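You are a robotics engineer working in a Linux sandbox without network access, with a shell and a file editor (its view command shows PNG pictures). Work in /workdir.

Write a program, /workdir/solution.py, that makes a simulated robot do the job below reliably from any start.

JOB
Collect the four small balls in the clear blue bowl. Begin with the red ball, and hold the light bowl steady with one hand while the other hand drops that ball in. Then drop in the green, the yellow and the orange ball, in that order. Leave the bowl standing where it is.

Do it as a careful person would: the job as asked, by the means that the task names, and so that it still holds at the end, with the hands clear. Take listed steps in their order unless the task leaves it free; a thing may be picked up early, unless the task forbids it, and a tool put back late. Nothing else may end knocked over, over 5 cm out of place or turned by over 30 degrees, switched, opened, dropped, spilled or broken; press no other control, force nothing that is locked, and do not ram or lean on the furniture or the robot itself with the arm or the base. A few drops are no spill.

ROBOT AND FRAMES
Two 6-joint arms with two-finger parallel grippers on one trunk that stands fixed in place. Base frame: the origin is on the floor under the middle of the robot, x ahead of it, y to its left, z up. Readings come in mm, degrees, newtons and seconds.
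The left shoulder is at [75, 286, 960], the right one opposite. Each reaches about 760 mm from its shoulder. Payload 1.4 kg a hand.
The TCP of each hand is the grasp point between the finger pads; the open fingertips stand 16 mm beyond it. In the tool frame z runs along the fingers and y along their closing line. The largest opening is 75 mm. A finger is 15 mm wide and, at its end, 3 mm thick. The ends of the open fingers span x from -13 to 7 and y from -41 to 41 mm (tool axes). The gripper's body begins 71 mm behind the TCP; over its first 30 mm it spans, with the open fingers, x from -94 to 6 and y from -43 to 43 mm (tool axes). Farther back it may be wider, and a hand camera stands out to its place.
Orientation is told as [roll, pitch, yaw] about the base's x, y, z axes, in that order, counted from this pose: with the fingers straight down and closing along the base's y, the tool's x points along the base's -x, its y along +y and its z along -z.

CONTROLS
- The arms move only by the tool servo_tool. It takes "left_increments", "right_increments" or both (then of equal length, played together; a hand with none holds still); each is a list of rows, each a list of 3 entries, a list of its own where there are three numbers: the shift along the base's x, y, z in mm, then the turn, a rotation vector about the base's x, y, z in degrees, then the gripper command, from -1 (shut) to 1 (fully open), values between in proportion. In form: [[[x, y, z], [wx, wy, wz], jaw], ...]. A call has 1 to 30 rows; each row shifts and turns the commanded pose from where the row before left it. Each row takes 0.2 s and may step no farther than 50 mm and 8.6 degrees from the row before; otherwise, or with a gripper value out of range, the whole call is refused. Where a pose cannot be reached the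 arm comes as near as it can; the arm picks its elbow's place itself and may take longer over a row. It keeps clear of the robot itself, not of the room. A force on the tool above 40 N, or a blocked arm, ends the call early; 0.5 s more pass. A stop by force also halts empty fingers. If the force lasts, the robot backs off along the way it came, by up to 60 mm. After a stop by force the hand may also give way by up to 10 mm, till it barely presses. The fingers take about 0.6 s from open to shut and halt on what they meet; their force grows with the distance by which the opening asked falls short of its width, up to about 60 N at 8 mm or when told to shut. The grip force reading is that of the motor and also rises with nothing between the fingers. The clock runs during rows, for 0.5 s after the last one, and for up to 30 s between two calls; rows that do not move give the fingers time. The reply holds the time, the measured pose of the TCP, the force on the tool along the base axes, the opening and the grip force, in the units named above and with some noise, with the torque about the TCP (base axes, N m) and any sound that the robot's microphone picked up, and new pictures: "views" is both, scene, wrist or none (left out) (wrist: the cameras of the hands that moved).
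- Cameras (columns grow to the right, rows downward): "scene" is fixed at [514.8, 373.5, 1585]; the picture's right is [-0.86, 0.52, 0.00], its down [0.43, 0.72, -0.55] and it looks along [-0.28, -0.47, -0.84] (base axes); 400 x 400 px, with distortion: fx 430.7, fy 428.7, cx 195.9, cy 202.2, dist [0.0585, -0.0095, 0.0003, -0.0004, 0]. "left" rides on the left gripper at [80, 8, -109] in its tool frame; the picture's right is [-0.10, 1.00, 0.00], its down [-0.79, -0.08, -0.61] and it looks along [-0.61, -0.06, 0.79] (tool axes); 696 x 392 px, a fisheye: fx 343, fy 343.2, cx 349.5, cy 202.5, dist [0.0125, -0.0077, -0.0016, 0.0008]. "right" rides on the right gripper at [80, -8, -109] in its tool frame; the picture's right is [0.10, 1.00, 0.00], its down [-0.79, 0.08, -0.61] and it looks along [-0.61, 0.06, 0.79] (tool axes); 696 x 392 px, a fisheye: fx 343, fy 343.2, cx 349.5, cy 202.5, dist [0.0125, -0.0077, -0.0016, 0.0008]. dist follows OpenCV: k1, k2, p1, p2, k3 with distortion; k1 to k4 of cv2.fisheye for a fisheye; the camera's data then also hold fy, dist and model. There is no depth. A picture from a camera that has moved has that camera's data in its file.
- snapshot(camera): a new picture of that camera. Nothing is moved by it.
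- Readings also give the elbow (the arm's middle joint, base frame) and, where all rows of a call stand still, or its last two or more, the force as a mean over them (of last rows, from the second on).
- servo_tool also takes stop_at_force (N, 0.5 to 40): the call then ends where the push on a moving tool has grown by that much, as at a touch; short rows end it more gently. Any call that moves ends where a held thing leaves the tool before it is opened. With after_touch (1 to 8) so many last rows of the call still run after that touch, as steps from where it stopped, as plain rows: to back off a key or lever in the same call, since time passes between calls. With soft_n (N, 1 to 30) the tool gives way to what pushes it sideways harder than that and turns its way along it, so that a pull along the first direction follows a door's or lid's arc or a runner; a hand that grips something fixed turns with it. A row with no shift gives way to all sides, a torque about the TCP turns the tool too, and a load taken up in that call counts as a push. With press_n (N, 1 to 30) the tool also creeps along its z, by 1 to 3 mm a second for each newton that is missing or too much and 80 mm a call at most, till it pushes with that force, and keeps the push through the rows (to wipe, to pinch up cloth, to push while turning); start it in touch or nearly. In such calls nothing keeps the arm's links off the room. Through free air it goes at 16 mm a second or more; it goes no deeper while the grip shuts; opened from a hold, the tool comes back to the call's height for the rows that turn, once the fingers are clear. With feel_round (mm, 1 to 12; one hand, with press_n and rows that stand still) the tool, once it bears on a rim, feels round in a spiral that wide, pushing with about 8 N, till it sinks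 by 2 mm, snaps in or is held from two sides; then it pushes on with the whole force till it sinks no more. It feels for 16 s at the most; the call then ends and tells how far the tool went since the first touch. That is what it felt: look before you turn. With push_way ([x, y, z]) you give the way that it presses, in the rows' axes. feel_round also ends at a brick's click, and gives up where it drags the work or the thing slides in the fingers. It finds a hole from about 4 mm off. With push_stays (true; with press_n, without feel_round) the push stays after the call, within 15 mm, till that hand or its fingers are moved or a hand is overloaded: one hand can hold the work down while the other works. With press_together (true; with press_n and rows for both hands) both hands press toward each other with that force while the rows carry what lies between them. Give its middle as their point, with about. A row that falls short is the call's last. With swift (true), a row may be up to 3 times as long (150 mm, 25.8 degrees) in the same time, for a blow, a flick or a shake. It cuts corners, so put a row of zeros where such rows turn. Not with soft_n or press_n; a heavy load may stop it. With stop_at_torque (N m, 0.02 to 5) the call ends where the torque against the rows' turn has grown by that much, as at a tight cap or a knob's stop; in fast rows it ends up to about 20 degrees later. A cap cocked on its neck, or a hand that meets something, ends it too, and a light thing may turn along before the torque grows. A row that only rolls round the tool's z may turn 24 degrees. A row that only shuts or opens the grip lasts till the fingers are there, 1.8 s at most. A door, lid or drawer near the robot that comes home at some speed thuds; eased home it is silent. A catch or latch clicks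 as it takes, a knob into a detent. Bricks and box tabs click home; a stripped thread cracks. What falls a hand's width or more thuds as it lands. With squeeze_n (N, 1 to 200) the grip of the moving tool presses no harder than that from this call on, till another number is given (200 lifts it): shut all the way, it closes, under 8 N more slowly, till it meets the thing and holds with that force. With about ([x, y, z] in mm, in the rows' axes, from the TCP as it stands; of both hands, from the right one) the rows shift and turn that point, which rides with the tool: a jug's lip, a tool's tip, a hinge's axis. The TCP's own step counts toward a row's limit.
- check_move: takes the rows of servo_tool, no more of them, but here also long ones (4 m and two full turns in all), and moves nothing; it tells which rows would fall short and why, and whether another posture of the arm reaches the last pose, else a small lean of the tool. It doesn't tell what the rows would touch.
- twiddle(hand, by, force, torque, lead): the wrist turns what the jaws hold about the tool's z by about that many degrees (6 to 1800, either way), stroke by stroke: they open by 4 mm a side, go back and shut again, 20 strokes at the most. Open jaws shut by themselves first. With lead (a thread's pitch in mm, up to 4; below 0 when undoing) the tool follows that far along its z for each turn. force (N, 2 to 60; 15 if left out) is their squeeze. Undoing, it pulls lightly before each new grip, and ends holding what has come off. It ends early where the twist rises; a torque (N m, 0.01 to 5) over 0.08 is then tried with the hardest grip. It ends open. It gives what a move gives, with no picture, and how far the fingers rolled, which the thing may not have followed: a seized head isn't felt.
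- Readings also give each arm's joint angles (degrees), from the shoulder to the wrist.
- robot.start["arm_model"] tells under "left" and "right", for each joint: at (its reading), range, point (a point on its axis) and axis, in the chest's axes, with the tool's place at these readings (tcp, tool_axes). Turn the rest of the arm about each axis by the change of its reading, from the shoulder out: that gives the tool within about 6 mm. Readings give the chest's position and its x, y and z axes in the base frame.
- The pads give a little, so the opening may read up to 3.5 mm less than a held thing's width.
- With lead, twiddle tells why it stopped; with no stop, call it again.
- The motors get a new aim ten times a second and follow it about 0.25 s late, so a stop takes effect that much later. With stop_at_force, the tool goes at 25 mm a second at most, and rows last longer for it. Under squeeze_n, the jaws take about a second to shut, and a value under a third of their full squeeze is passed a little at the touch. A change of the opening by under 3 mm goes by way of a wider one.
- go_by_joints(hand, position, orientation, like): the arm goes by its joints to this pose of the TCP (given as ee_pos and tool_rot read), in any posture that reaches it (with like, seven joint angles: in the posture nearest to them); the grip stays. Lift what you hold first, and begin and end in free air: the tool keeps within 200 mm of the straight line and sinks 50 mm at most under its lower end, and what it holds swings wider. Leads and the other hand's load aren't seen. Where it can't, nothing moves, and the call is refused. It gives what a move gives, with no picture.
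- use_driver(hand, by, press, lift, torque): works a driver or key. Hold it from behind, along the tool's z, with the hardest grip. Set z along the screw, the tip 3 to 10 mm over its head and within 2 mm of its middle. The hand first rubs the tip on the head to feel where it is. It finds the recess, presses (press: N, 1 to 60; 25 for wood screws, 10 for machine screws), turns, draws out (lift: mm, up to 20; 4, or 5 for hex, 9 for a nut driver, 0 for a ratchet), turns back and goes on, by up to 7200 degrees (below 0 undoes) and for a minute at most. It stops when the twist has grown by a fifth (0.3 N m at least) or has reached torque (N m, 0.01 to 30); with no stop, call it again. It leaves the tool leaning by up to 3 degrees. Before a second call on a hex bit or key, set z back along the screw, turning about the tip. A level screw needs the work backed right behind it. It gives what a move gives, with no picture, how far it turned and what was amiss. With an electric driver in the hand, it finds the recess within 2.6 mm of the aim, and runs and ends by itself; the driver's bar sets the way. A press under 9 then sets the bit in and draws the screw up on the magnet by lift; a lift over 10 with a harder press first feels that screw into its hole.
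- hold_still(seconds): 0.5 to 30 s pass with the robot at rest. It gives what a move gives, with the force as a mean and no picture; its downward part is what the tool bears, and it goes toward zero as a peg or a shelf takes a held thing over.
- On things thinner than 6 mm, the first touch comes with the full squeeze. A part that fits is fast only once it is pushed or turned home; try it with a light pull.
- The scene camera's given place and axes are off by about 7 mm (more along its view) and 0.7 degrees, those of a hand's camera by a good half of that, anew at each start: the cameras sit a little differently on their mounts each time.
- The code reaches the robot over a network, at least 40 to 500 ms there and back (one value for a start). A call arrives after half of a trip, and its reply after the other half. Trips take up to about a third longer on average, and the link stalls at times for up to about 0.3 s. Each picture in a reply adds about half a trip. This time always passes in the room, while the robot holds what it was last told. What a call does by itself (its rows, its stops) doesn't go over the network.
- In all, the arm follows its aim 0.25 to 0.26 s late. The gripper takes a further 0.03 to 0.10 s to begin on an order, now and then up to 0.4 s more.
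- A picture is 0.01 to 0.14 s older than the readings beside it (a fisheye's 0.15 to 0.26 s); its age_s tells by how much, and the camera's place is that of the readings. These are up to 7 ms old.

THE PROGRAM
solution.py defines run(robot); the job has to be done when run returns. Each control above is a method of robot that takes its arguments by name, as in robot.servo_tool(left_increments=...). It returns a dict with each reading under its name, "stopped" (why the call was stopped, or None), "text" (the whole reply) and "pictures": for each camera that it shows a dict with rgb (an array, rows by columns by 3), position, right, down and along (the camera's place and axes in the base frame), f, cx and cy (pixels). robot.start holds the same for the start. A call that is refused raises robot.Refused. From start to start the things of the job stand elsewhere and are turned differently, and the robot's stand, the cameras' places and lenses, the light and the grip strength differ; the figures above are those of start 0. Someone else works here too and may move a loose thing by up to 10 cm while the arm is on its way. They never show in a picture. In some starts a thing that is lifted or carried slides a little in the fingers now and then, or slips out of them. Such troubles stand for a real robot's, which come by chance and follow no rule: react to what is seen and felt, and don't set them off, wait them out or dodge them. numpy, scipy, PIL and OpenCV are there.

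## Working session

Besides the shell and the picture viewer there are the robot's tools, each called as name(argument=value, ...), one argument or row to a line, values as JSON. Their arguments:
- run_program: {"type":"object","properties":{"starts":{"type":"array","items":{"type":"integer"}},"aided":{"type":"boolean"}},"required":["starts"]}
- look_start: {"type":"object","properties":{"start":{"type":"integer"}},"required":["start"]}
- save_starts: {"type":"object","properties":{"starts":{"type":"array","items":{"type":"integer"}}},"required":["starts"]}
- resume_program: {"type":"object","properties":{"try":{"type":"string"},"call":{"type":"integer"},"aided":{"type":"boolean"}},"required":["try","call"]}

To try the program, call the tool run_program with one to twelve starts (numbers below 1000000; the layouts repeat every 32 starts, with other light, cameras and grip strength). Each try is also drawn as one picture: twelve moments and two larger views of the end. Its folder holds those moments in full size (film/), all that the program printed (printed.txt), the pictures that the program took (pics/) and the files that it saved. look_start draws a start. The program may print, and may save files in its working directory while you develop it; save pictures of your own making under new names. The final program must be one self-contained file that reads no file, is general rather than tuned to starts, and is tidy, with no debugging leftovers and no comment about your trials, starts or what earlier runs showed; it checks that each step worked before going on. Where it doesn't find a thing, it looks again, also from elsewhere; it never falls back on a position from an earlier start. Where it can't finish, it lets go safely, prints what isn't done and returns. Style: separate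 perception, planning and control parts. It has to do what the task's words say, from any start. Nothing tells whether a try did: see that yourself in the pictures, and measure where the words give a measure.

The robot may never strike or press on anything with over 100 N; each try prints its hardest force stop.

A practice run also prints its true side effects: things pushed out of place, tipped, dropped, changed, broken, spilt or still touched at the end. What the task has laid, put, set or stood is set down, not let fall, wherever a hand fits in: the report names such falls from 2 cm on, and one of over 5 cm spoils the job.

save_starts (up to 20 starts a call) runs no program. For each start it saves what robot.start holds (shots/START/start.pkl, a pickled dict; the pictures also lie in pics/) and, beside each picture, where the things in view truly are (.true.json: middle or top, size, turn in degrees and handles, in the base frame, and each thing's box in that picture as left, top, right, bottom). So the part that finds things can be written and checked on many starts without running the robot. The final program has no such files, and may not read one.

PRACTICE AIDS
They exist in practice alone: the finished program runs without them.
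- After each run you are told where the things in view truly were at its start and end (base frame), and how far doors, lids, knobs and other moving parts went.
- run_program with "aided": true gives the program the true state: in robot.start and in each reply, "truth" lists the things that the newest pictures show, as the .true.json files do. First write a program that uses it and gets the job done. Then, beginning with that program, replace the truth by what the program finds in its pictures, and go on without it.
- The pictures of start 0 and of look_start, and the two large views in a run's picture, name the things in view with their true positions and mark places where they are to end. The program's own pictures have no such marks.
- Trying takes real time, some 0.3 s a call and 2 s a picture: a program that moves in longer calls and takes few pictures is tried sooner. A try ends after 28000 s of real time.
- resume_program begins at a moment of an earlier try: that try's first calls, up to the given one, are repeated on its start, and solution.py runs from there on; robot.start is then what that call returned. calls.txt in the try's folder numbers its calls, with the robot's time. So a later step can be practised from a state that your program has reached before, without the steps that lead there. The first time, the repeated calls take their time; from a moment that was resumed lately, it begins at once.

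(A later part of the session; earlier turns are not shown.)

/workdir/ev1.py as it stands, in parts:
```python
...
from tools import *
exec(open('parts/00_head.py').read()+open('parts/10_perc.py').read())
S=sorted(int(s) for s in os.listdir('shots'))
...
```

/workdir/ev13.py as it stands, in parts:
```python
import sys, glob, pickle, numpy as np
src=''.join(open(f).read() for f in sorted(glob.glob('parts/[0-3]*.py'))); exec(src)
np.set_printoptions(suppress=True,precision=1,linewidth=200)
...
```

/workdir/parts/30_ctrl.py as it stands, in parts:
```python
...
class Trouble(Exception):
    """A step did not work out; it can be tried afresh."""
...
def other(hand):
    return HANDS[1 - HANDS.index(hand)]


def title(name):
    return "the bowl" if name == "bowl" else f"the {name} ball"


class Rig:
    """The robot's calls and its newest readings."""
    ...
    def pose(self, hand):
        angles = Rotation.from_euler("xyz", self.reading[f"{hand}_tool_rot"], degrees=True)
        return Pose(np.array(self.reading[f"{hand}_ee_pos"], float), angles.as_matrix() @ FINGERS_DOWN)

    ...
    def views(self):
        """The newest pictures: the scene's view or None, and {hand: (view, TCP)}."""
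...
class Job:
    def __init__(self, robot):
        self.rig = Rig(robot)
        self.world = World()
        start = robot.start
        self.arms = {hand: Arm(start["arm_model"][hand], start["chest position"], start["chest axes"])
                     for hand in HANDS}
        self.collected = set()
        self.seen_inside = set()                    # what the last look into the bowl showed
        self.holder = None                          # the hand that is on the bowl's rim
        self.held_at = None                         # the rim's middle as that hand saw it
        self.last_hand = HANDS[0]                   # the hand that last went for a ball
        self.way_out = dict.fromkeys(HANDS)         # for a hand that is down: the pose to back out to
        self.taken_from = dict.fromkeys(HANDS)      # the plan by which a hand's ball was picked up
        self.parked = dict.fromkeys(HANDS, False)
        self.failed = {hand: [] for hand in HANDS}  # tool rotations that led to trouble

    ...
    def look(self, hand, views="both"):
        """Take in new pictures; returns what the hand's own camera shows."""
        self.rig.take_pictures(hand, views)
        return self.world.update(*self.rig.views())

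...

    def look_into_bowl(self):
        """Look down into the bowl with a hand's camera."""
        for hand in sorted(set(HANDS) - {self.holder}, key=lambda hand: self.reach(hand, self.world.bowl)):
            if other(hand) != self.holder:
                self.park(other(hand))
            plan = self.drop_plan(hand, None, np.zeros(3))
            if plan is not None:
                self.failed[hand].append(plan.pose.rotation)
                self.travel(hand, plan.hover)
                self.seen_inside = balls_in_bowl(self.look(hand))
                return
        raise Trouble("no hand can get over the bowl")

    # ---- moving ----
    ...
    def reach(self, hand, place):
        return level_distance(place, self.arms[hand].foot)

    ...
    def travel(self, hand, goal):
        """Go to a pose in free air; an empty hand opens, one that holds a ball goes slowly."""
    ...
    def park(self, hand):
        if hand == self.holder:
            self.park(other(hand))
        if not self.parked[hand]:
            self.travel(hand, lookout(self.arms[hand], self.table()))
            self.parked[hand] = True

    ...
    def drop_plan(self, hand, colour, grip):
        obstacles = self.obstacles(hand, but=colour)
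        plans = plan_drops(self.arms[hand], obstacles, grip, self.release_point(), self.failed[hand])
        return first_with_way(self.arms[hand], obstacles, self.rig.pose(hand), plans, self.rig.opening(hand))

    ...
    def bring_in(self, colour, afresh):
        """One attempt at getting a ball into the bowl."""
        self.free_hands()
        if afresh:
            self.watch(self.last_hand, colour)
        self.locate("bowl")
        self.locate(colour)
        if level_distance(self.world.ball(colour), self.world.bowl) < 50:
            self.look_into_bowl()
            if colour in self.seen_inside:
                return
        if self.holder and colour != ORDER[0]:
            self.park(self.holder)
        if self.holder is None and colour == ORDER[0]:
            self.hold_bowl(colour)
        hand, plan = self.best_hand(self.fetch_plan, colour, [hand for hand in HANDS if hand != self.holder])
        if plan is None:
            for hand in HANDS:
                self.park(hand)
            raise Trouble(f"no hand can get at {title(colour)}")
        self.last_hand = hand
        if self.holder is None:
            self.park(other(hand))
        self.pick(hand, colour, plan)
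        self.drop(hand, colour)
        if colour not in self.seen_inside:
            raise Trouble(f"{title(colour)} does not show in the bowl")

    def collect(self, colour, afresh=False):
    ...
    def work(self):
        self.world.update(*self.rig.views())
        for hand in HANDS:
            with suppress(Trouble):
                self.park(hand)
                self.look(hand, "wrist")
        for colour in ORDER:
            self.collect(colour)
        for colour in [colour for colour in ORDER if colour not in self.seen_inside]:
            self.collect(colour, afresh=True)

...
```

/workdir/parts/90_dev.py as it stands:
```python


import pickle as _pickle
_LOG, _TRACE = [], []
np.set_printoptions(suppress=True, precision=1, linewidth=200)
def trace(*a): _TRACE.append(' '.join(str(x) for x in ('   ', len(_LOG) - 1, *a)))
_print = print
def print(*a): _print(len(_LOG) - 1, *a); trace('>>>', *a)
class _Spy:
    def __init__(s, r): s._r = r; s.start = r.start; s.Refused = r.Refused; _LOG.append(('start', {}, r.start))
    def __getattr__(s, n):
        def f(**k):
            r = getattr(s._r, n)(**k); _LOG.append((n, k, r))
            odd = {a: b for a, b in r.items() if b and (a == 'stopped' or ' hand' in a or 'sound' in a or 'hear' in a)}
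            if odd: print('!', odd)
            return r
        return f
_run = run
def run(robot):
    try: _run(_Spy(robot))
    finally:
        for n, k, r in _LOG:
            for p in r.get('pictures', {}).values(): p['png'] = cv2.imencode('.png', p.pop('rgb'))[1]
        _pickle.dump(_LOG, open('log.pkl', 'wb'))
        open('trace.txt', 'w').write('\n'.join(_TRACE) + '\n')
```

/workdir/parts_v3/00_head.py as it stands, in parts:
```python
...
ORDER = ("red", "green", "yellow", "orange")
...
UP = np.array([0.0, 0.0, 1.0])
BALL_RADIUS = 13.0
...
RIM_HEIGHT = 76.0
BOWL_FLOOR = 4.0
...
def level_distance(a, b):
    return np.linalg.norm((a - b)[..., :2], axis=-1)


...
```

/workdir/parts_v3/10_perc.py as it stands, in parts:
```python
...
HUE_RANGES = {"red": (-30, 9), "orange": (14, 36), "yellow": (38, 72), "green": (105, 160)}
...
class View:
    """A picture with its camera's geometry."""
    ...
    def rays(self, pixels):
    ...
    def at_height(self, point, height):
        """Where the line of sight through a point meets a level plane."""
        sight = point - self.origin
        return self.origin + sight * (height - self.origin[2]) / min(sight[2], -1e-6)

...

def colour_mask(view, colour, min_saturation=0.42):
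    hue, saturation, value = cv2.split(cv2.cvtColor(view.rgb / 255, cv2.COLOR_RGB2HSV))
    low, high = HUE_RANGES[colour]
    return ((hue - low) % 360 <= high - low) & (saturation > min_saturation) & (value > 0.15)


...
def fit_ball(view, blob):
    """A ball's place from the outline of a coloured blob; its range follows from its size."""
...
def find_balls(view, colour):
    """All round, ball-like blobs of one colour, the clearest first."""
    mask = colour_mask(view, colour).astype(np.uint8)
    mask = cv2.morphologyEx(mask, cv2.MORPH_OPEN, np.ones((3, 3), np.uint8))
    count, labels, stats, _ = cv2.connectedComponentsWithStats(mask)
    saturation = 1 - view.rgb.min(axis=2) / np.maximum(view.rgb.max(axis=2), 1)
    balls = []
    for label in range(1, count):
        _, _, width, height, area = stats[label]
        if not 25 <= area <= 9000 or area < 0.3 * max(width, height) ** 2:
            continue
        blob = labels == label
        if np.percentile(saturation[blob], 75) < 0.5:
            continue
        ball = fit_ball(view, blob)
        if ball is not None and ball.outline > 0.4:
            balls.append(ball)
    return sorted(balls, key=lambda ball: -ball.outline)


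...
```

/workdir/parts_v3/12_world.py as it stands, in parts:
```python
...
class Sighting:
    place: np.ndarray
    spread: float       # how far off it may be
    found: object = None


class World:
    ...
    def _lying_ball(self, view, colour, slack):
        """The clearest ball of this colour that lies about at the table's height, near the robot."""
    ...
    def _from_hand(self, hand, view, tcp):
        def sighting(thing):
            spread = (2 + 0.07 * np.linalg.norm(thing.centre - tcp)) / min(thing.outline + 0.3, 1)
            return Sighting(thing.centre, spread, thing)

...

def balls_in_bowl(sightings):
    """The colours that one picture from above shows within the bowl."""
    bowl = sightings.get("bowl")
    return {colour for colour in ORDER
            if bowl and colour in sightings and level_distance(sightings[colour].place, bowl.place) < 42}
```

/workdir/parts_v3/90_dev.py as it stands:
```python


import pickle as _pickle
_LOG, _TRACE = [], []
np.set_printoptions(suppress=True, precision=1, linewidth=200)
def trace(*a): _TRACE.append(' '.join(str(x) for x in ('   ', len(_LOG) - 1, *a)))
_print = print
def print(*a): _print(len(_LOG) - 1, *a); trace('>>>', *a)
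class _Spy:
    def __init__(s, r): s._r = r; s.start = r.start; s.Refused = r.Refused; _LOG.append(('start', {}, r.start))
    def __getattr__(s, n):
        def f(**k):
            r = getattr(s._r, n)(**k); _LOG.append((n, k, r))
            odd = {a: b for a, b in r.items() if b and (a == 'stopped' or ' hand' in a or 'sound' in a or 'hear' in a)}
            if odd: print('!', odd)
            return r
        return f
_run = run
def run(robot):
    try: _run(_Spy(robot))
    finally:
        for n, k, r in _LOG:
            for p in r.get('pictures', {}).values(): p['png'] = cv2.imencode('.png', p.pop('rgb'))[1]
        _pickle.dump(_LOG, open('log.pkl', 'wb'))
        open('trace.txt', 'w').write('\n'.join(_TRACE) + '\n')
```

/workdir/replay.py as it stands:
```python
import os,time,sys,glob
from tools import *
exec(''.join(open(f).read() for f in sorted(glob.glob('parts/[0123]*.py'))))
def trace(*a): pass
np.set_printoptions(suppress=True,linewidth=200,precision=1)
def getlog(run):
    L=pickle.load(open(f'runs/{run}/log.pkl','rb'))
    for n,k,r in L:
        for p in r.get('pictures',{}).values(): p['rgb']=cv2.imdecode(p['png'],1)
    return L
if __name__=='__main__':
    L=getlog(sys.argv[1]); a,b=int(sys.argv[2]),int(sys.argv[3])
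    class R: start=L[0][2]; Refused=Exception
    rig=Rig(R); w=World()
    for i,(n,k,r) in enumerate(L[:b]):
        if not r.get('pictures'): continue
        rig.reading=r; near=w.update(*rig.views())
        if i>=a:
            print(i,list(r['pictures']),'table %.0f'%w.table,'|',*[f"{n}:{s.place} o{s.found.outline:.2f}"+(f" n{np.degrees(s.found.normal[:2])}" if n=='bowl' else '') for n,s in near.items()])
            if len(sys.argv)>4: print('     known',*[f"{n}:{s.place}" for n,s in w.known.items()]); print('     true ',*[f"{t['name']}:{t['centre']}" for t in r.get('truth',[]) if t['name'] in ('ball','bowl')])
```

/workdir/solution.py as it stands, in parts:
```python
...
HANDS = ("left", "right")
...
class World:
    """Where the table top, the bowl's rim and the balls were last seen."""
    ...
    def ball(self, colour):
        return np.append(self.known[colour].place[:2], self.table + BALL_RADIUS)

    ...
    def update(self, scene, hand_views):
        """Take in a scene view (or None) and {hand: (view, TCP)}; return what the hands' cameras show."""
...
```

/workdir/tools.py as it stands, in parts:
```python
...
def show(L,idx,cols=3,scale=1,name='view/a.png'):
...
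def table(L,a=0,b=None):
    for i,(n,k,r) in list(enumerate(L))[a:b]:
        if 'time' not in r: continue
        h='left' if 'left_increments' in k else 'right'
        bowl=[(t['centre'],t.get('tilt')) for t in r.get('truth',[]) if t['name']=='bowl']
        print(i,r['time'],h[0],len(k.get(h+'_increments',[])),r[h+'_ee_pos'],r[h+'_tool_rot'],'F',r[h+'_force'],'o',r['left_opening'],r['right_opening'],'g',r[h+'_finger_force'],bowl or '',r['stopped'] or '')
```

```bash
cd /workdir && cp -r parts parts_v4 && python3 - <<'E'
import re
def sub(path, old, new):
    s=open(path).read(); assert s.count(old)==1,(path,old,s.count(old)); open(path,'w').write(s.replace(old,new))
p='parts/10_perc.py'
sub(p,'''def colour_mask(view, colour, min_saturation=0.42):
    hue, saturation, value = cv2.split(cv2.cvtColor(view.rgb / 255, cv2.COLOR_RGB2HSV))
    low, high = HUE_RANGES[colour]
    return ((hue - low) % 360 <= high - low) & (saturation > min_saturation) & (value > 0.15)
''','''def colour_blobs(view, colour, thinnest):
    """Patches of one colour that are at least so many pixels wide: count, labels, boxes with areas, middles."""
    hue, saturation, value = cv2.split(cv2.cvtColor(view.rgb / 255, cv2.COLOR_RGB2HSV))
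    low, high = HUE_RANGES[colour]
    mask = ((hue - low) % 360 <= high - low) & (saturation > 0.42) & (value > 0.15)
    mask = cv2.morphologyEx(mask.astype(np.uint8), cv2.MORPH_OPEN, np.ones((thinnest, thinnest), np.uint8))
    return cv2.connectedComponentsWithStats(mask)
''')
sub(p,'''    mask = colour_mask(view, colour).astype(np.uint8)
    mask = cv2.morphologyEx(mask, cv2.MORPH_OPEN, np.ones((3, 3), np.uint8))
    count, labels, stats, _ = cv2.connectedComponentsWithStats(mask)
''','''    count, labels, stats, _ = colour_blobs(view, colour, 3)
''')
s=open(p).read()
s+='''

def balls_in_bowl(view, rim):
    """The colours that a picture from above shows on the bowl's floor, where balls may half hide each other."""
    floor = rim.centre - (RIM_HEIGHT - BOWL_FLOOR - BALL_RADIUS) * UP
    ball_area = np.pi * (view.focal[0] * BALL_RADIUS / np.linalg.norm(floor - view.origin)) ** 2
    inside = set()
    for colour in ORDER:
        _, _, stats, middles = colour_blobs(view, colour, 5)
        for area, middle in zip(stats[1:, cv2.CC_STAT_AREA], middles[1:]):
            place = view.at_height(view.origin + view.rays(middle), floor[2])
            if 0.06 < area / ball_area < 2.5 and level_distance(place, floor) < 44:
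                inside.add(colour)
    return inside


'''
open(p,'w').write(s)
p='parts/12_world.py'
s=open(p).read()
s=s[:s.index('\n\ndef balls_in_bowl')]
open(p,'w').write(s)
sub(p,'''    found: object = None
''','''    found: object = None
    view: View = None
''')
sub(p,'return Sighting(thing.centre, spread, thing)','return Sighting(thing.centre, spread, thing, view)')
E
tail -c 300 parts/12_world.py | cat -A | tail -8; head -5 parts/20_plan.py | cat -A; head -3 parts/11_tips.py | cat -A;  tail -3 parts_v4/10_perc.py | cat -A; tail -4 parts_v4/12_world.py | cat -A; tail -4 parts/11_tips.py | cat -A; head -3 parts/12_world.py | cat -A
```

```text
(rim)$
            self._last_rims[hand] = rim$
            self._note_rim_height(rim.centre[2], seen["bowl"].spread)$
        for colour in ORDER:$
            ball = self._lying_ball(view, colour, 0.08)$
            if ball is not None:$
                seen[colour] = sighting(ball)$
        return seen$
# ======================================================================================$
# Planning$
# ======================================================================================$
$
FINGERS_DOWN = np.diag([-1.0, 1.0, -1.0])$
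# Outline of the two fingertips in the right hand's picture, in pixels from the tip, clockwise.$
TIP_OUTLINES = (np.array([[-28.3, 33], [-2.3, 0], [3, 0.6], [4.6, 12], [4.1, 30]]),$
                np.array([[-9.6, 35], [-9.2, 20.5], [-3.7, 0.7], [1.8, 0.3], [25, 35]]))$
    rims = [rim for rim in rims if rim is not None and rim.outline > 0.4$
            and low - 20 < rim.centre[2] < high + 20 and rim.normal[2] > np.cos(np.radians(12))]$
    return max(rims, key=lambda rim: rim.outline, default=None)$
    """The colours that one picture from above shows within the bowl."""$
    bowl = sightings.get("bowl")$
    return {colour for colour in ORDER$
            if bowl and colour in sightings and level_distance(sightings[colour].place, bowl.place) < 42}$
    error = (tips.mean(axis=0) - seen) @ rotation$
    return error if min(contrasts) > 0.2 and skew < 2 and np.linalg.norm(error) < 16 else None$
$
$
$
$
@dataclass$
```

```bash
cd /workdir && python3 - <<'E'
def sub(path, old, new):
    s=open(path).read(); assert s.count(old)==1,(path,old,s.count(old)); open(path,'w').write(s.replace(old,new))
p='parts/30_ctrl.py'
sub(p,'''        self.seen_inside = set()                    # what the last look into the bowl showed
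''','''        self.seen_inside = set()                    # what the looks into the bowl since the last drop showed
''')
sub(p,'''    def look_into_bowl(self):
        """Look down into the bowl with a hand's camera."""
        for hand in sorted(set(HANDS) - {self.holder}, key=lambda hand: self.reach(hand, self.world.bowl)):
            if other(hand) != self.holder:
                self.park(other(hand))
            plan = self.drop_plan(hand, None, np.zeros(3))
            if plan is not None:
                self.failed[hand].append(plan.pose.rotation)
                self.travel(hand, plan.hover)
                self.seen_inside = balls_in_bowl(self.look(hand))
                return
        raise Trouble("no hand can get over the bowl")
''','''    def look_inside(self, hand):
        """Note the balls that a hand over the bowl sees in it."""
        bowl = self.look(hand).get("bowl")
        if bowl is not None:
            self.seen_inside |= balls_in_bowl(bowl.view, bowl.found)

    def look_inside_anew(self):
        """Bring a hand over the bowl, turned differently from before, and look inside."""
        for hand in sorted(set(HANDS) - {self.holder}, key=lambda hand: self.reach(hand, self.world.bowl)):
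            if other(hand) != self.holder:
                self.park(other(hand))
            plan = self.drop_plan(hand, None, np.zeros(3))
            if plan is not None:
                self.failed[hand].append(plan.pose.rotation)
                self.travel(hand, plan.hover)
                self.look_inside(hand)
                return

    def shows_in_bowl(self, colour):
        """Whether the ball is seen in the bowl; balls hide each other, so it takes up to three more looks."""
        for _ in range(3):
            if colour not in self.seen_inside:
                with suppress(Trouble):
                    self.look_inside_anew()
        return colour in self.seen_inside
''')
sub(p,'''        self.seen_inside = balls_in_bowl(self.look(hand))

    def set_down''','''        self.seen_inside = set()
        self.look_inside(hand)

    def set_down''')
sub(p,'''        if level_distance(self.world.ball(colour), self.world.bowl) < 50:
            self.look_into_bowl()
            if colour in self.seen_inside:
                return
''','''        if level_distance(self.world.ball(colour), self.world.bowl) < 50 and self.shows_in_bowl(colour):
            return
''')
sub(p,'''        if colour not in self.seen_inside:
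            raise Trouble(f"{title(colour)} does not show in the bowl")''','''        if not self.shows_in_bowl(colour):
            raise Trouble(f"{title(colour)} does not show in the bowl")''')
sub(p,'''        for colour in [colour for colour in ORDER if colour not in self.seen_inside]:
            self.collect(colour, afresh=True)''','''        for colour in ORDER:
            if not self.shows_in_bowl(colour):
                self.collect(colour, afresh=True)''')
E
cat > build.sh <<'E'
#!/bin/bash
cd /workdir
python3 - "$1" <<'P'
import glob, re, sys
mode = sys.argv[1]
files = sorted(glob.glob('parts/[0-3]*.py'))
if mode != 'final':
    files += ['parts/90_dev.py'] + (glob.glob(f'parts/9*_{mode}.py') if mode else [])
text = '\n\n\n'.join(open(f).read().strip('\n') for f in files) + '\n'
if mode == 'final':
    text = re.sub(r'(?m)^ *trace\(.*\n', '', text)
open('solution.py', 'w').write(text)
P
python3 -m py_compile solution.py
E
./build.sh && cat > ev17.py <<'E'
import sys
from multiprocessing import Pool
exec(open('replay.py').read().split("if __name__")[0])
def one(run):
    try: L=getlog(run)
    except Exception as e: return []
    class R: start=L[0][2]; Refused=Exception
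    rig=Rig(R); w=World(); out=[]; n_in=0; pending=False
    w.update(*rig.views())
    for i,(n,k,r) in enumerate(L):
        key=next((a for a in k if a.endswith('_increments')),None)
        if not key: continue
        hand=key.split('_')[0]
        if abs(k[key][0][2]-(2*36/75-1))<1e-3 and 18<L[i-1][2][hand+'_opening']<29 and not pending: n_in+=1; pending=True
        if pending and hand in r.get('pictures',{}):
            pending=False
            rig.reading=r; near=w.update(*rig.views()); b=near.get('bowl')
            out.append((run,i,n_in,b and sorted(balls_in_bowl(b.view,b.found),key=ORDER.index)))
    return out
if __name__=='__main__':
    runs=sorted(os.path.basename(os.path.dirname(p)) for p in glob.glob('runs/*/log.pkl'))
    with Pool(2) as p: res=sum(p.map(one,runs,1),[])
    print(len(res),'differs from the count of releases:')
    for r in res:
        if r[3]!=list(ORDER[:r[2]]): print(r)
E
time OMP_NUM_THREADS=1 python3 ev17.py
```

```text
329 differs from the count of releases:
('005_start7', 17, 1, [])
('005_start7', 27, 2, None)
('005_start7', 79, 3, [])
('007_start29', 22, 1, None)
('011_start1', 41, 1, ['red', 'green'])
('011_start1', 67, 2, ['red', 'green', 'yellow'])
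('011_start2', 62, 2, ['red', 'green', 'yellow'])
('011_start2', 88, 3, ['red', 'green', 'yellow', 'orange'])
('011_start3', 66, 2, ['red', 'green', 'yellow'])
('011_start3', 93, 3, ['red', 'green', 'yellow', 'orange'])
('011_start5', 41, 1, ['red', 'green'])
('011_start5', 66, 2, ['red', 'green', 'yellow'])
('011_start5', 91, 3, ['red', 'green', 'yellow', 'orange'])
('014_start17', 64, 2, ['red', 'green', 'yellow'])
('014_start17', 89, 3, ['red', 'green', 'yellow', 'orange'])
('014_start26', 87, 3, ['red', 'green', 'yellow', 'orange'])
('019_start15', 172, 4, ['red', 'yellow', 'orange'])
('019_start29', 54, 1, None)
real	2m21.777s
user	4m24.246s
sys	0m15.011s
```

```bash
cd /workdir && cat ev6.py; cat ev15.py; ls shots | wc -l
```

```text
import os
os.environ['OMP_NUM_THREADS']='1'; os.environ['OPENBLAS_NUM_THREADS']='1'
from replay import *
from multiprocessing import Pool
def elb(a,p): return [int(a.inverse(x.position[None],x.rotation[None])[0][0,3]) for x in (p.pose,p.hover)]
def rpy(R): return Rotation.from_matrix(R@FINGERS_DOWN.T).as_euler('xyz',degrees=True).round()
def layout(s):
    d,th=load(s)
    arms={h:Arm(d['arm_model'][h],d['chest position'],d['chest axes']) for h in HANDS}
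    bowl=np.array([t for t in th if t['name']=='bowl'][0]['centre'],float); bowl[2]=740
    balls=[np.array(t['centre'],float) for t in th if t['name']=='ball']
    w=World()
    pics=d['pictures']; w.update(View(pics['scene']),{})
    B={c:min(balls,key=lambda b:level_distance(b,w.ball(c))) for c in ORDER}
    return arms,bowl,B
def job(s):
    arms,bowl,B=layout(s); t=time.time(); out=f'{s} bowl {bowl[:2]} red {B["red"][:2]}'
    for h in HANDS:
        o=other(h); ob=Obstacles(bowl,[B[c] for c in ORDER[1:]],None)
        hold=plan_steadying(arms[h],arms[o],ob,B['red'],[],[])
        if hold is None: out+=f'\n   {h} holds: none'; continue
        be=replace(ob,other_arm=arms[h].spheres_at(hold.pose,4.)); rel=release_point(bowl,hold.pose.position)
        f=plan_fetch(arms[o],be,lookout(arms[o],740),B['red'],rel,[])
        dr=first_with_way(arms[o],be,f.hover,plan_drops(arms[o],be,f.point,rel,[]),26)
        out+=f'\n   {h} holds: {hold.cost:.0f} at {(hold.pose.position-bowl)[:2].round()} {rpy(hold.pose.rotation)} pick {rpy(f.pose.rotation)} {be.gaps(*arms[o].spheres_at(f.pose,52))[0].round()} drop {rpy(dr.pose.rotation)} {be.gaps(*arms[o].spheres_at(dr.pose,36),"inside")[0].round()} elb {elb(arms[h],hold)} {elb(arms[o],f)} {elb(arms[o],dr)}'
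    t1=time.time()-t
    out+='\n   '
    for i,c in enumerate(ORDER[1:]):
        for h in HANDS:
            o=other(h); ob=Obstacles(bowl,[B[x] for x in ORDER[i+2:]],arms[o].spheres_at(lookout(arms[o],740),75))
            f=plan_fetch(arms[h],ob,lookout(arms[h],740),B[c],release_point(bowl),[])
            out+=f' {c[0]}{h[0].upper()}:'+(f'{f.cost:.0f}({min(elb(arms[h],f))},p{rpy(f.pose.rotation)[1]:.0f})' if f else '-')
    return out+f'  t {t1:.0f} {time.time()-t-t1:.0f}'
if __name__=='__main__':
    with Pool(2) as P:
        for o in P.imap(job,[int(x) for x in sys.argv[1:]] or range(32)): print(o,flush=True)
# picks of a ball lying close round the bowl
import os
os.environ['OMP_NUM_THREADS']='1'; os.environ['OPENBLAS_NUM_THREADS']='1'
from replay import *
from multiprocessing import Pool
d,th=load(0); arms={h:Arm(d['arm_model'][h],d['chest position'],d['chest axes']) for h in HANDS}
def rpy(R): return Rotation.from_matrix(R@FINGERS_DOWN.T).as_euler('xyz',degrees=True).round()
def job(a):
    bowl,dist=a; bowl=np.array([*bowl,740.]); out=f'{bowl[:2]} d{dist}:'
    for ang in range(0,360,45):
        ball=bowl+[dist*np.cos(np.radians(ang)),dist*np.sin(np.radians(ang)),13]; best=None
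        for h in HANDS:
            o=other(h); ob=Obstacles(bowl,[],arms[o].spheres_at(lookout(arms[o],740),75))
            f=plan_fetch(arms[h],ob,lookout(arms[h],740),ball,release_point(bowl),[])
            if f and (best is None or f.cost<best[0].cost): best=f,h
        if best:
            f,h=best; sight=ball+np.linspace(.25,1,8)[:,None]*(f.pose.rotation@[80,0,-115.])
            out+=f' {ang}:{h[0]}{f.cost:.0f}(s{bowl_distance(sight,bowl).min():.0f})'
        else: out+=f' {ang}:--'
    return out
if __name__=='__main__':
    with Pool(2) as P:
        for o in P.imap(job,[(b,x) for b in ((400,0),(350,80),(500,-60)) for x in (58,66,76,90)]): print(o,flush=True)
40
```

```bash
cd /workdir && ./build.sh slip && tail -3 solution.py
```

```text
SEED, P_WHEN = 1, [0.15, 0.85, 0.0, 0.0]
_run2 = _run
def _run(robot): _run2(_Slipper(robot))
```

run_program(
  starts=[10,15],
  aided=true,
)

```text
start 10: the program ran to its end; ended at 341 s after 187 calls; force stops 0; side effects: none; picture: runs/020_start10/film.png
truly, at the start (base frame, mm): ball middle [494.0, -319.0, 753.0], turned 135.0 degrees; bowl middle [514.0, -68.0, 778.0], turned 165.0 degrees; ball middle [433.0, 82.0, 753.0], turned 22.0 degrees; ball middle [394.0, -223.0, 753.0], turned 4.0 degrees; ball middle [455.0, 322.0, 753.0], turned -152.0 degrees
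truly, at the end (base frame, mm): ball middle [490.0, -82.0, 757.0], turned 85.0 degrees; bowl middle [512.0, -71.0, 778.0], turned 163.0 degrees; ball middle [538.0, -69.0, 757.0], turned -72.0 degrees; ball middle [495.0, -54.0, 757.0], turned -17.0 degrees; ball middle [523.0, -91.0, 757.0], turned -29.0 degrees
29 Trying again: the right hand was stopped: injected slip.
66 Trying again: the green ball does not show under the hand.
83 ! {'heard': 'thud'}
85 Trying again: the right hand was stopped: injected slip.
122 Trying again: the right hand was stopped: injected slip.
159 ! {'heard': 'thud'}
161 Trying again: the left hand was stopped: injected slip.
187 All four balls are in the bowl.

start 15: the program ran to its end; ended at 368 s after 181 calls; force stops 0; side effects: none; picture: runs/020_start15/film.png
truly, at the start (base frame, mm): ball middle [488.0, -235.0, 753.0], turned 21.0 degrees; bowl middle [507.0, -15.0, 778.0], turned 40.0 degrees; ball middle [554.0, 158.0, 753.0], turned 90.0 degrees; ball middle [514.0, -293.0, 753.0], turned -43.0 degrees; ball middle [380.0, 179.0, 753.0], turned -69.0 degrees
truly, at the end (base frame, mm): ball middle [506.0, 7.0, 757.0], turned -167.0 degrees; bowl middle [507.0, -19.0, 778.0], turned 42.0 degrees; ball middle [497.0, -43.0, 757.0], turned -119.0 degrees; ball middle [485.0, -13.0, 757.0], turned -54.0 degrees; ball middle [520.0, -30.0, 757.0], turned -65.0 degrees
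27 ! {'heard': 'thud'}
29 Trying again: the right hand was stopped: injected slip.
73 ! {'heard': 'thud'}
75 Trying again: the left hand was stopped: injected slip.
115 Trying again: the right hand was stopped: injected slip.
154 ! {'heard': 'thud'}
156 Trying again: the left hand was stopped: injected slip.
181 All four balls are in the bowl.
```

```bash
cd /workdir && grep -v ' rest ' runs/020_start10/trace.txt | sed -n '/^ *5[0-9] /,/^ *8[0-9] /p'; python3 replay.py 020_start10 56 80 k | cut -c1-260; python3 - <<'E'
from tools import *
L=getlog('020_start10')
idx=[i for i in range(57,72) if 'left' in L[i][2].get('pictures',{}) or 'right' in L[i][2].get('pictures',{})]
print(idx)
show(L,idx[:6],cols=2)
table(L,56,72)
E
```

```text
    50 right drop [1.7 1.3 0.3] [ 2.   0.3 -0.2]
    57 {'left': 76, 'right': 68}
    59 jump green 40 [ 2.4  4.5 -3.1] 76
    59 right green 0.45 [ 53.   -1.4 108.6]
    62 jump green 20 [2.5 1.1 0.3] 82
    62 right green 0.13 [24.8 -1.7 43. ]
    64 jump green 20 [ 1.1  1.5 -0.2] 82
    64 right green 0 [ 5.3 -1.2 13.8]
    66 >>> Trying again: the green ball does not show under the hand.
    69 {'left': 78, 'right': 71}
    71 jump green 40 [ 0.5 -1.7  0.4] 69
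    71 right green 0.45 [60.  -2.7 96.1]
    74 jump green 20 [ 1.4  2.2 -2.2] 76
    74 right green 0.13 [29.  -1.4 52.2]
    76 jump green 20 [ 1.   1.6 -0.1] 78
    76 right green 0 [ 5.7 -0.1 13.8]
    78 jump green 12 [ 0.1  2.1 -0.5] 77
    78 right green settle [-5.1 -1.4  1.7]
    80 jump green 12 [-0.4  0.3  0.5] 75
59 ['scene', 'right'] table 741 | bowl:[517.8 -73.1 813. ] o0.52 n[1.5 1.2] green:[434.3  77.6 750.7] o1.00 orange:[453.9 316.8 747. ] o0.92
     known bowl:[512.  -74.7 816.7] red:[497.4 -72.8 753.7] green:[434.3  77.6 750.7] yellow:[ 394.1 -223.7  753.7] orange:[452.7 312.2 753.7]
     true  ball:[502.0, -75.0, 757.0] bowl:[512.0, -71.0, 778.0] ball:[433.0, 82.0, 753.0] ball:[394.0, -223.0, 753.0] ball:[455.0, 322.0, 753.0]
62 ['right'] table 741 | bowl:[524.2 -71.8 811.9] o0.43 n[1.3 0.7] red:[506.1 -77.  755.7] o0.72 green:[436.8  78.7 751. ] o1.00 orange:[458.7 323.5 745. ] o0.90
     known bowl:[512.  -74.7 816.7] red:[497.4 -72.8 753.7] green:[436.8  78.7 751. ] yellow:[ 394.1 -223.7  753.7] orange:[452.7 312.2 753.7]
     true  ball:[502.0, -75.0, 757.0] bowl:[512.0, -71.0, 778.0] ball:[433.0, 82.0, 753.0] ball:[394.0, -223.0, 753.0] ball:[455.0, 322.0, 753.0]
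64 ['right'] table 741 | green:[437.9  80.1 750.8] o0.79 orange:[471.  364.9 735.9] o0.61
     known bowl:[512.  -74.7 816.7] red:[497.4 -72.8 753.7] green:[437.9  80.1 750.8] yellow:[ 394.1 -223.7  753.7] orange:[471.  364.9 735.9]
     true  ball:[502.0, -75.0, 757.0] bowl:[512.0, -71.0, 778.0] ball:[433.0, 82.0, 753.0] ball:[394.0, -223.0, 753.0] ball:[455.0, 322.0, 753.0]
66 ['right'] table 741 |
     known bowl:[512.  -74.7 816.7] red:[497.4 -72.8 753.7] green:[437.9  80.1 750.8] yellow:[ 394.1 -223.7  753.7] orange:[471.  364.9 735.9]
     true  ball:[502.0, -75.0, 757.0] bowl:[512.0, -71.0, 778.0] ball:[433.0, 82.0, 753.0] ball:[394.0, -223.0, 753.0] ball:[455.0, 322.0, 753.0]
68 ['scene', 'right'] table 741 | bowl:[517.  -71.9 814.5] o0.48 n[1.7 0.9] green:[433.9  78.7 752.3] o1.00 orange:[454.4 322.  746.7] o0.99
     known bowl:[512.4 -74.4 816.6] red:[497.8 -72.7 753.6] green:[433.9  78.7 752.3] yellow:[ 394.5 -223.4  753.6] orange:[453.2 312.6 753.6]
     true  ball:[502.0, -75.0, 757.0] bowl:[512.0, -71.0, 778.0] ball:[433.0, 82.0, 753.0] ball:[394.0, -223.0, 753.0] ball:[455.0, 322.0, 753.0]
69 ['scene', 'right'] table 740 | bowl:[517.4 -71.9 814.1] o0.48 n[1.5 0.9] green:[434.   78.8 752.1] o1.00 orange:[454.4 322.4 746.6] o1.00
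     known bowl:[512.9 -74.1 816.5] red:[498.3 -72.5 753.5] green:[434.   78.8 752.1] yellow:[ 395.  -223.2  753.5] orange:[453.7 312.9 753.5]
     true  ball:[502.0, -75.0, 757.0] bowl:[512.0, -71.0, 778.0] ball:[433.0, 82.0, 753.0] ball:[394.0, -223.0, 753.0] ball:[455.0, 322.0, 753.0]
71 ['scene', 'right'] table 740 | green:[434.4  77.  753.8] o0.67 orange:[455.3 321.2 747.7] o0.97
     known bowl:[513.2 -74.1 816.3] red:[498.5 -72.4 753.3] green:[434.4  77.  753.8] yellow:[ 395.3 -223.2  753.3] orange:[454.  312.7 753.3]
     true  ball:[502.0, -75.0, 757.0] bowl:[512.0, -71.0, 778.0] ball:[433.0, 82.0, 753.0] ball:[394.0, -223.0, 753.0] ball:[455.0, 322.0, 753.0]
74 ['right'] table 740 | green:[435.9  79.2 751.6] o1.00 orange:[456.4 321.9 747. ] o0.86
     known bowl:[513.2 -74.1 816.3] red:[498.5 -72.4 753.3] green:[435.9  79.2 751.6] yellow:[ 395.3 -223.2  753.3] orange:[454.  312.7 753.3]
     true  ball:[502.0, -75.0, 757.0] bowl:[512.0, -71.0, 778.0] ball:[433.0, 82.0, 753.0] ball:[394.0, -223.0, 753.0] ball:[455.0, 322.0, 753.0]
76 ['right'] table 740 | green:[436.8  80.9 751.5] o0.88 orange:[457.9 326.9 746.7] o0.85
     known bowl:[513.2 -74.1 816.3] red:[498.5 -72.4 753.3] green:[436.8  80.9 751.5] yellow:[ 395.3 -223.2  753.3] orange:[454.  312.7 753.3]
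     true  ball:[502.0, -75.0, 757.0] bowl:[512.0, -71.0, 778.0] ball:[433.0, 82.0, 753.0] ball:[394.0, -223.0, 753.0] ball:[455.0, 322.0, 753.0]
78 ['right'] table 740 | green:[437.   83.  750.9] o0.67 orange:[457.6 328.9 746.9] o0.88
     known bowl:[513.2 -74.1 816.3] red:[498.5 -72.4 753.3] green:[437.   83.  750.9] yellow:[ 395.3 -223.2  753.3] orange:[454.  312.7 753.3]
     true  ball:[502.0, -75.0, 757.0] bowl:[512.0, -71.0, 778.0] ball:[433.0, 82.0, 753.0] ball:[394.0, -223.0, 753.0] ball:[455.0, 322.0, 753.0]
[59, 62, 64, 66, 68, 69, 71]
56 100.9 l 8 [505.8, 11.7, 894.3] [-19.6, -27.8, 9.8] F [0.3, -0.8, -1.6] o 29.6 75.0 g 0.1 [([512.0, -71.0, 778.0], 0)] 
57 104.9 l 17 [279.8, 482.3, 964.2] [-0.4, -15.9, 40.0] F [2.5, 1.5, 1.0] o 75.4 75.0 g 0.0 [([512.0, -71.0, 778.0], 0)] 
58 110.0 r 19 [421.9, 67.2, 878.6] [0.1, -29.5, 45.1] F [-4.8, -4.6, 0.0] o 75.4 75.0 g 0.0 [([512.0, -71.0, 778.0], 0)] 
59 110.7 r 1 [421.9, 67.2, 878.6] [0.1, -29.5, 45.1] F [-4.1, -4.3, -0.3] o 75.4 75.0 g 0.1 [([512.0, -71.0, 778.0], 0)] 
60 113.1 r 3 [422.8, 67.5, 878.6] [0.2, -29.5, 45.0] F [-3.1, -3.1, -0.4] o 75.4 51.5 g 0.0 [([512.0, -71.0, 778.0], 0)] 
61 115.0 r 7 [430.1, 74.5, 808.0] [-0.1, -30.7, 45.1] F [-0.3, -0.4, 1.9] o 75.4 51.5 g 0.0 [([512.0, -71.0, 778.0], 0)] 
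62 115.8 r 1 [430.1, 74.4, 808.0] [-0.1, -30.7, 45.1] F [0.0, -0.2, 2.0] o 75.4 51.5 g 0.0 [([512.0, -71.0, 778.0], 0)] 
63 117.9 r 5 [429.9, 73.9, 772.5] [-0.1, -29.9, 45.0] F [-4.2, -2.5, 2.5] o 75.4 51.5 g 0.1 [([512.0, -71.0, 778.0], 0)] 
64 118.7 r 1 [430.0, 73.9, 772.7] [-0.1, -29.9, 45.0] F [-1.6, -1.0, 1.7] o 75.4 51.5 g 0.1 [([512.0, -71.0, 778.0], 0)] 
65 120.2 r 3 [432.9, 71.6, 756.3] [-0.2, -29.7, 45.0] F [-5.0, -4.1, 2.9] o 75.4 51.5 g 0.1 [([512.0, -71.0, 778.0], 0)] 
66 120.9 r 1 [432.8, 71.7, 756.4] [-0.2, -29.7, 45.0] F [-3.0, -1.2, 1.0] o 75.4 51.5 g 0.1 [([512.0, -71.0, 778.0], 0)] 
67 123.6 r 9 [433.0, 72.2, 863.2] [-0.2, -28.6, 45.2] F [0.7, 0.0, -1.9] o 75.4 51.5 g 0.0 [([512.0, -71.0, 778.0], 0)] 
68 124.3 r 1 [433.0, 72.2, 863.3] [-0.1, -28.6, 45.2] F [0.0, -0.4, -2.4] o 75.4 51.5 g 0.0 [([512.0, -71.0, 778.0], 0)] 
69 125.7 r 1 [433.0, 72.3, 863.5] [-0.1, -28.6, 45.2] F [1.1, 0.2, -1.9] o 75.4 51.5 g 0.0 [([512.0, -71.0, 778.0], 0)] 
70 128.7 r 6 [430.9, 74.1, 874.3] [0.3, -30.7, 74.3] F [-2.0, -1.7, -2.0] o 75.4 74.8 g 0.1 [([512.0, -71.0, 778.0], 0)] 
71 129.5 r 1 [430.9, 74.1, 874.4] [0.3, -30.7, 74.3] F [-2.6, -1.1, -1.7] o 75.4 74.8 g 0.2 [([512.0, -71.0, 778.0], 0)] 
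```

View /workdir/view/a.png

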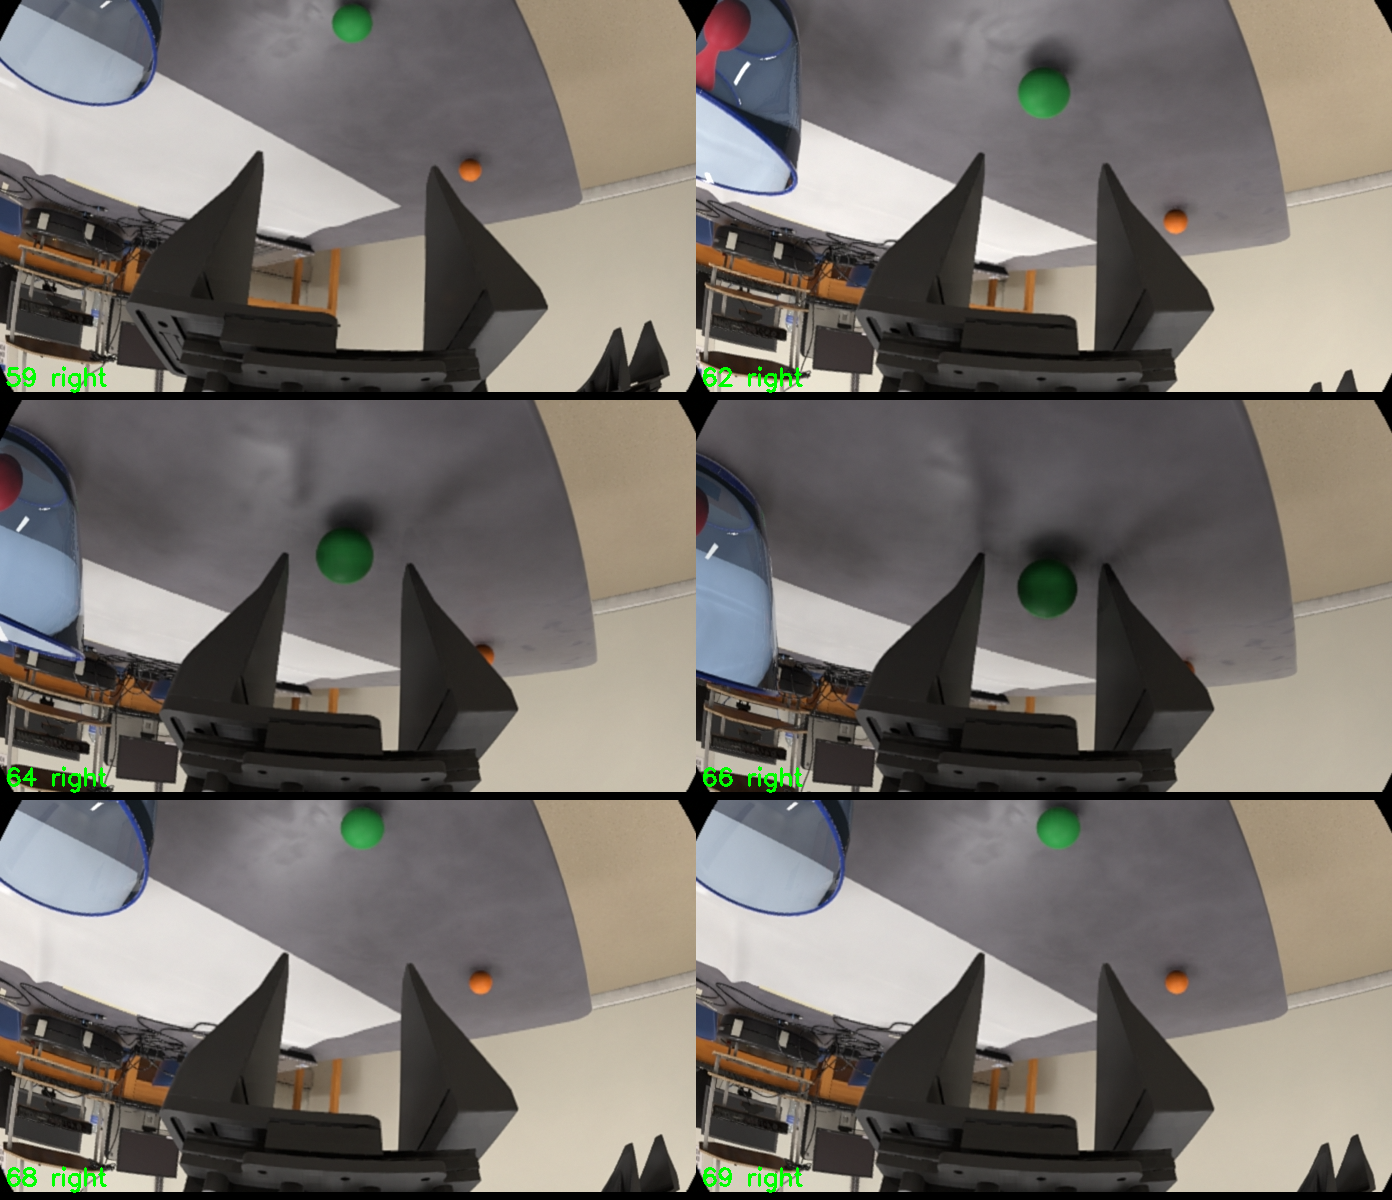

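```bash
cd /workdir && cat > ev18.py <<'E'
from replay import *
L=getlog('020_start10')
for i in (64,66,78):
    v=View(L[i][2]['pictures']['right'])
    hsv=cv2.cvtColor(v.rgb/255,cv2.COLOR_RGB2HSV)
    c={64:(345,155),66:(351,189),78:(350,190)}[i]
    print(i)
    for dy in range(-30,31,10): print(' '.join('%3.0f/%.2f/%.2f'%tuple(hsv[c[1]+dy,c[0]+dx]) for dx in range(-30,31,10)))
    n,lab,st,_=colour_blobs(v,'green',3)
    for k in range(1,n):
        if st[k,4]>100: print(st[k],fit_ball(v,lab==k))
E
python3 ev18.py
```

```text
64
300/0.01/0.34 300/0.03/0.25   0/0.03/0.12 120/0.04/0.09 240/0.04/0.10  30/0.06/0.13   0/0.06/0.20
330/0.02/0.32 120/0.29/0.16 131/0.70/0.18 131/0.74/0.17 131/0.77/0.14 113/0.24/0.13   0/0.03/0.24
330/0.02/0.32 131/0.70/0.25 131/0.66/0.30 131/0.68/0.32 132/0.71/0.28 129/0.69/0.22   0/0.04/0.31
120/0.10/0.31 130/0.68/0.27 130/0.65/0.32 130/0.65/0.33 130/0.67/0.31 130/0.69/0.26 340/0.03/0.35
340/0.03/0.38 132/0.65/0.31 131/0.60/0.32 130/0.62/0.33 131/0.67/0.29 131/0.69/0.25 315/0.04/0.36
330/0.04/0.39 126/0.42/0.37 129/0.50/0.35 130/0.53/0.34 131/0.62/0.30 115/0.13/0.33 330/0.04/0.38
324/0.05/0.40 324/0.05/0.40 340/0.03/0.39 111/0.07/0.39 345/0.04/0.38 348/0.05/0.38 345/0.04/0.38
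[ 317  133   55   50 2158] Ball(centre=array([440. ,  80.9, 748.9]), outline=np.float64(0.7916666666666666), pixels=np.float64(28.392597080703943))
66
340/0.05/0.26 330/0.04/0.21 108/0.20/0.10 126/0.56/0.07 110/0.32/0.07  30/0.08/0.10   0/0.08/0.15
340/0.04/0.26 127/0.67/0.09 132/0.72/0.14 132/0.76/0.16 131/0.76/0.15 128/0.65/0.09 340/0.06/0.20
 60/0.03/0.27 132/0.74/0.15 129/0.68/0.22 130/0.69/0.23 131/0.71/0.23 132/0.76/0.15   0/0.03/0.28
105/0.07/0.22 129/0.70/0.16 128/0.69/0.20 129/0.66/0.21 130/0.67/0.22 130/0.72/0.17 108/0.09/0.22
340/0.03/0.36 129/0.61/0.17 130/0.65/0.21 130/0.65/0.21 130/0.71/0.22 130/0.72/0.17 330/0.04/0.36
330/0.04/0.38 124/0.35/0.33 127/0.44/0.30 127/0.49/0.27 128/0.59/0.24 113/0.28/0.25 345/0.04/0.36
  0/0.03/0.38 348/0.05/0.40   0/0.04/0.36 107/0.10/0.35   0/0.05/0.36   0/0.05/0.38  10/0.06/0.38
[ 326  168   49   49 1786] Ball(centre=array([447.9,  90. , 745. ]), outline=np.float64(0.3888888888888889), pixels=np.float64(27.49860874738201))
78
 20/0.06/0.21  96/0.13/0.15 120/0.45/0.09 110/0.30/0.08  40/0.09/0.13  40/0.06/0.18  15/0.08/0.20
120/0.35/0.12 127/0.75/0.13 130/0.74/0.16 132/0.71/0.19 127/0.63/0.15  15/0.07/0.22 345/0.06/0.24
130/0.71/0.14 130/0.69/0.24 130/0.68/0.30 131/0.67/0.29 129/0.68/0.22 120/0.13/0.20 348/0.07/0.30
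130/0.67/0.18 130/0.68/0.24 130/0.67/0.27 129/0.65/0.29 131/0.68/0.22 123/0.44/0.16   0/0.06/0.34
129/0.61/0.25 130/0.56/0.26 130/0.62/0.27 130/0.65/0.29 127/0.66/0.21  45/0.05/0.32 350/0.06/0.38
113/0.15/0.43 127/0.37/0.37 129/0.56/0.31 130/0.64/0.29 118/0.38/0.25 330/0.06/0.41 350/0.06/0.42
 10/0.05/0.45   0/0.04/0.42  75/0.04/0.41 350/0.06/0.43 351/0.06/0.44   0/0.05/0.44 350/0.05/0.44
[ 314  168   57   50 2059] Ball(centre=array([438.3,  84.7, 749. ]), outline=np.float64(0.6666666666666666), pixels=np.float64(29.260796559631054))
```

```bash
cd /workdir && cat > ev19.py <<'E'
import os
os.environ['OMP_NUM_THREADS']='1'; os.environ['OPENBLAS_NUM_THREADS']='1'
import sys
from multiprocessing import Pool
exec(open('replay.py').read().split("if __name__")[0])
cv2.setNumThreads(1)
VMIN=[0.15]; _cache={}
def colour_blobs(view, colour, thinnest):
    if _cache.get('v') is not view: _cache['v']=view; _cache['hsv']=cv2.split(cv2.cvtColor(view.rgb / 255, cv2.COLOR_RGB2HSV))
    hue, saturation, value = _cache['hsv']
    low, high = HUE_RANGES[colour]
    mask = ((hue - low) % 360 <= high - low) & (saturation > 0.42) & (value > VMIN[0])
    mask = cv2.morphologyEx(mask.astype(np.uint8), cv2.MORPH_OPEN, np.ones((thinnest, thinnest), np.uint8))
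    return cv2.connectedComponentsWithStats(mask)
def one(run):
    L=getlog(run); out=[]; w=World(); w.table=741.
    for i,(n,k,r) in enumerate(L[:200]):
        for cam,p in r.get('pictures',{}).items():
            if cam=='scene' and i%3: continue
            v=View(p); true=np.array([t['centre'] for t in r.get('truth',[]) if t['name']=='ball'] or [[9e3]*3])
            for c in ORDER:
                res=[]
                for VMIN[0] in (0.15,0.07):
                    b=w._lying_ball(v,c,0.12 if cam=='scene' else 0.08)
                    res.append(b and (b.centre,b.outline,np.linalg.norm(b.centre-v.origin),np.linalg.norm(true-b.centre,axis=1).min()))
                if res[0] or res[1]: out.append((run,i,cam,c,*res))
    return out
if __name__=='__main__':
    runs=sorted(os.path.basename(os.path.dirname(p)) for p in glob.glob('runs/*/log.pkl'))
    runs=[r for r in runs if r[:3] in ('005','006','008','014','016','018','020')]
    with Pool(2) as p: res=sum(p.map(one,runs,1),[])
    pickle.dump(res,open('ev19.pkl','wb')); print(len(res))
E
time python3 ev19.py
```

```text
7305
real	6m6.408s
user	11m59.550s
sys	0m2.967s
```

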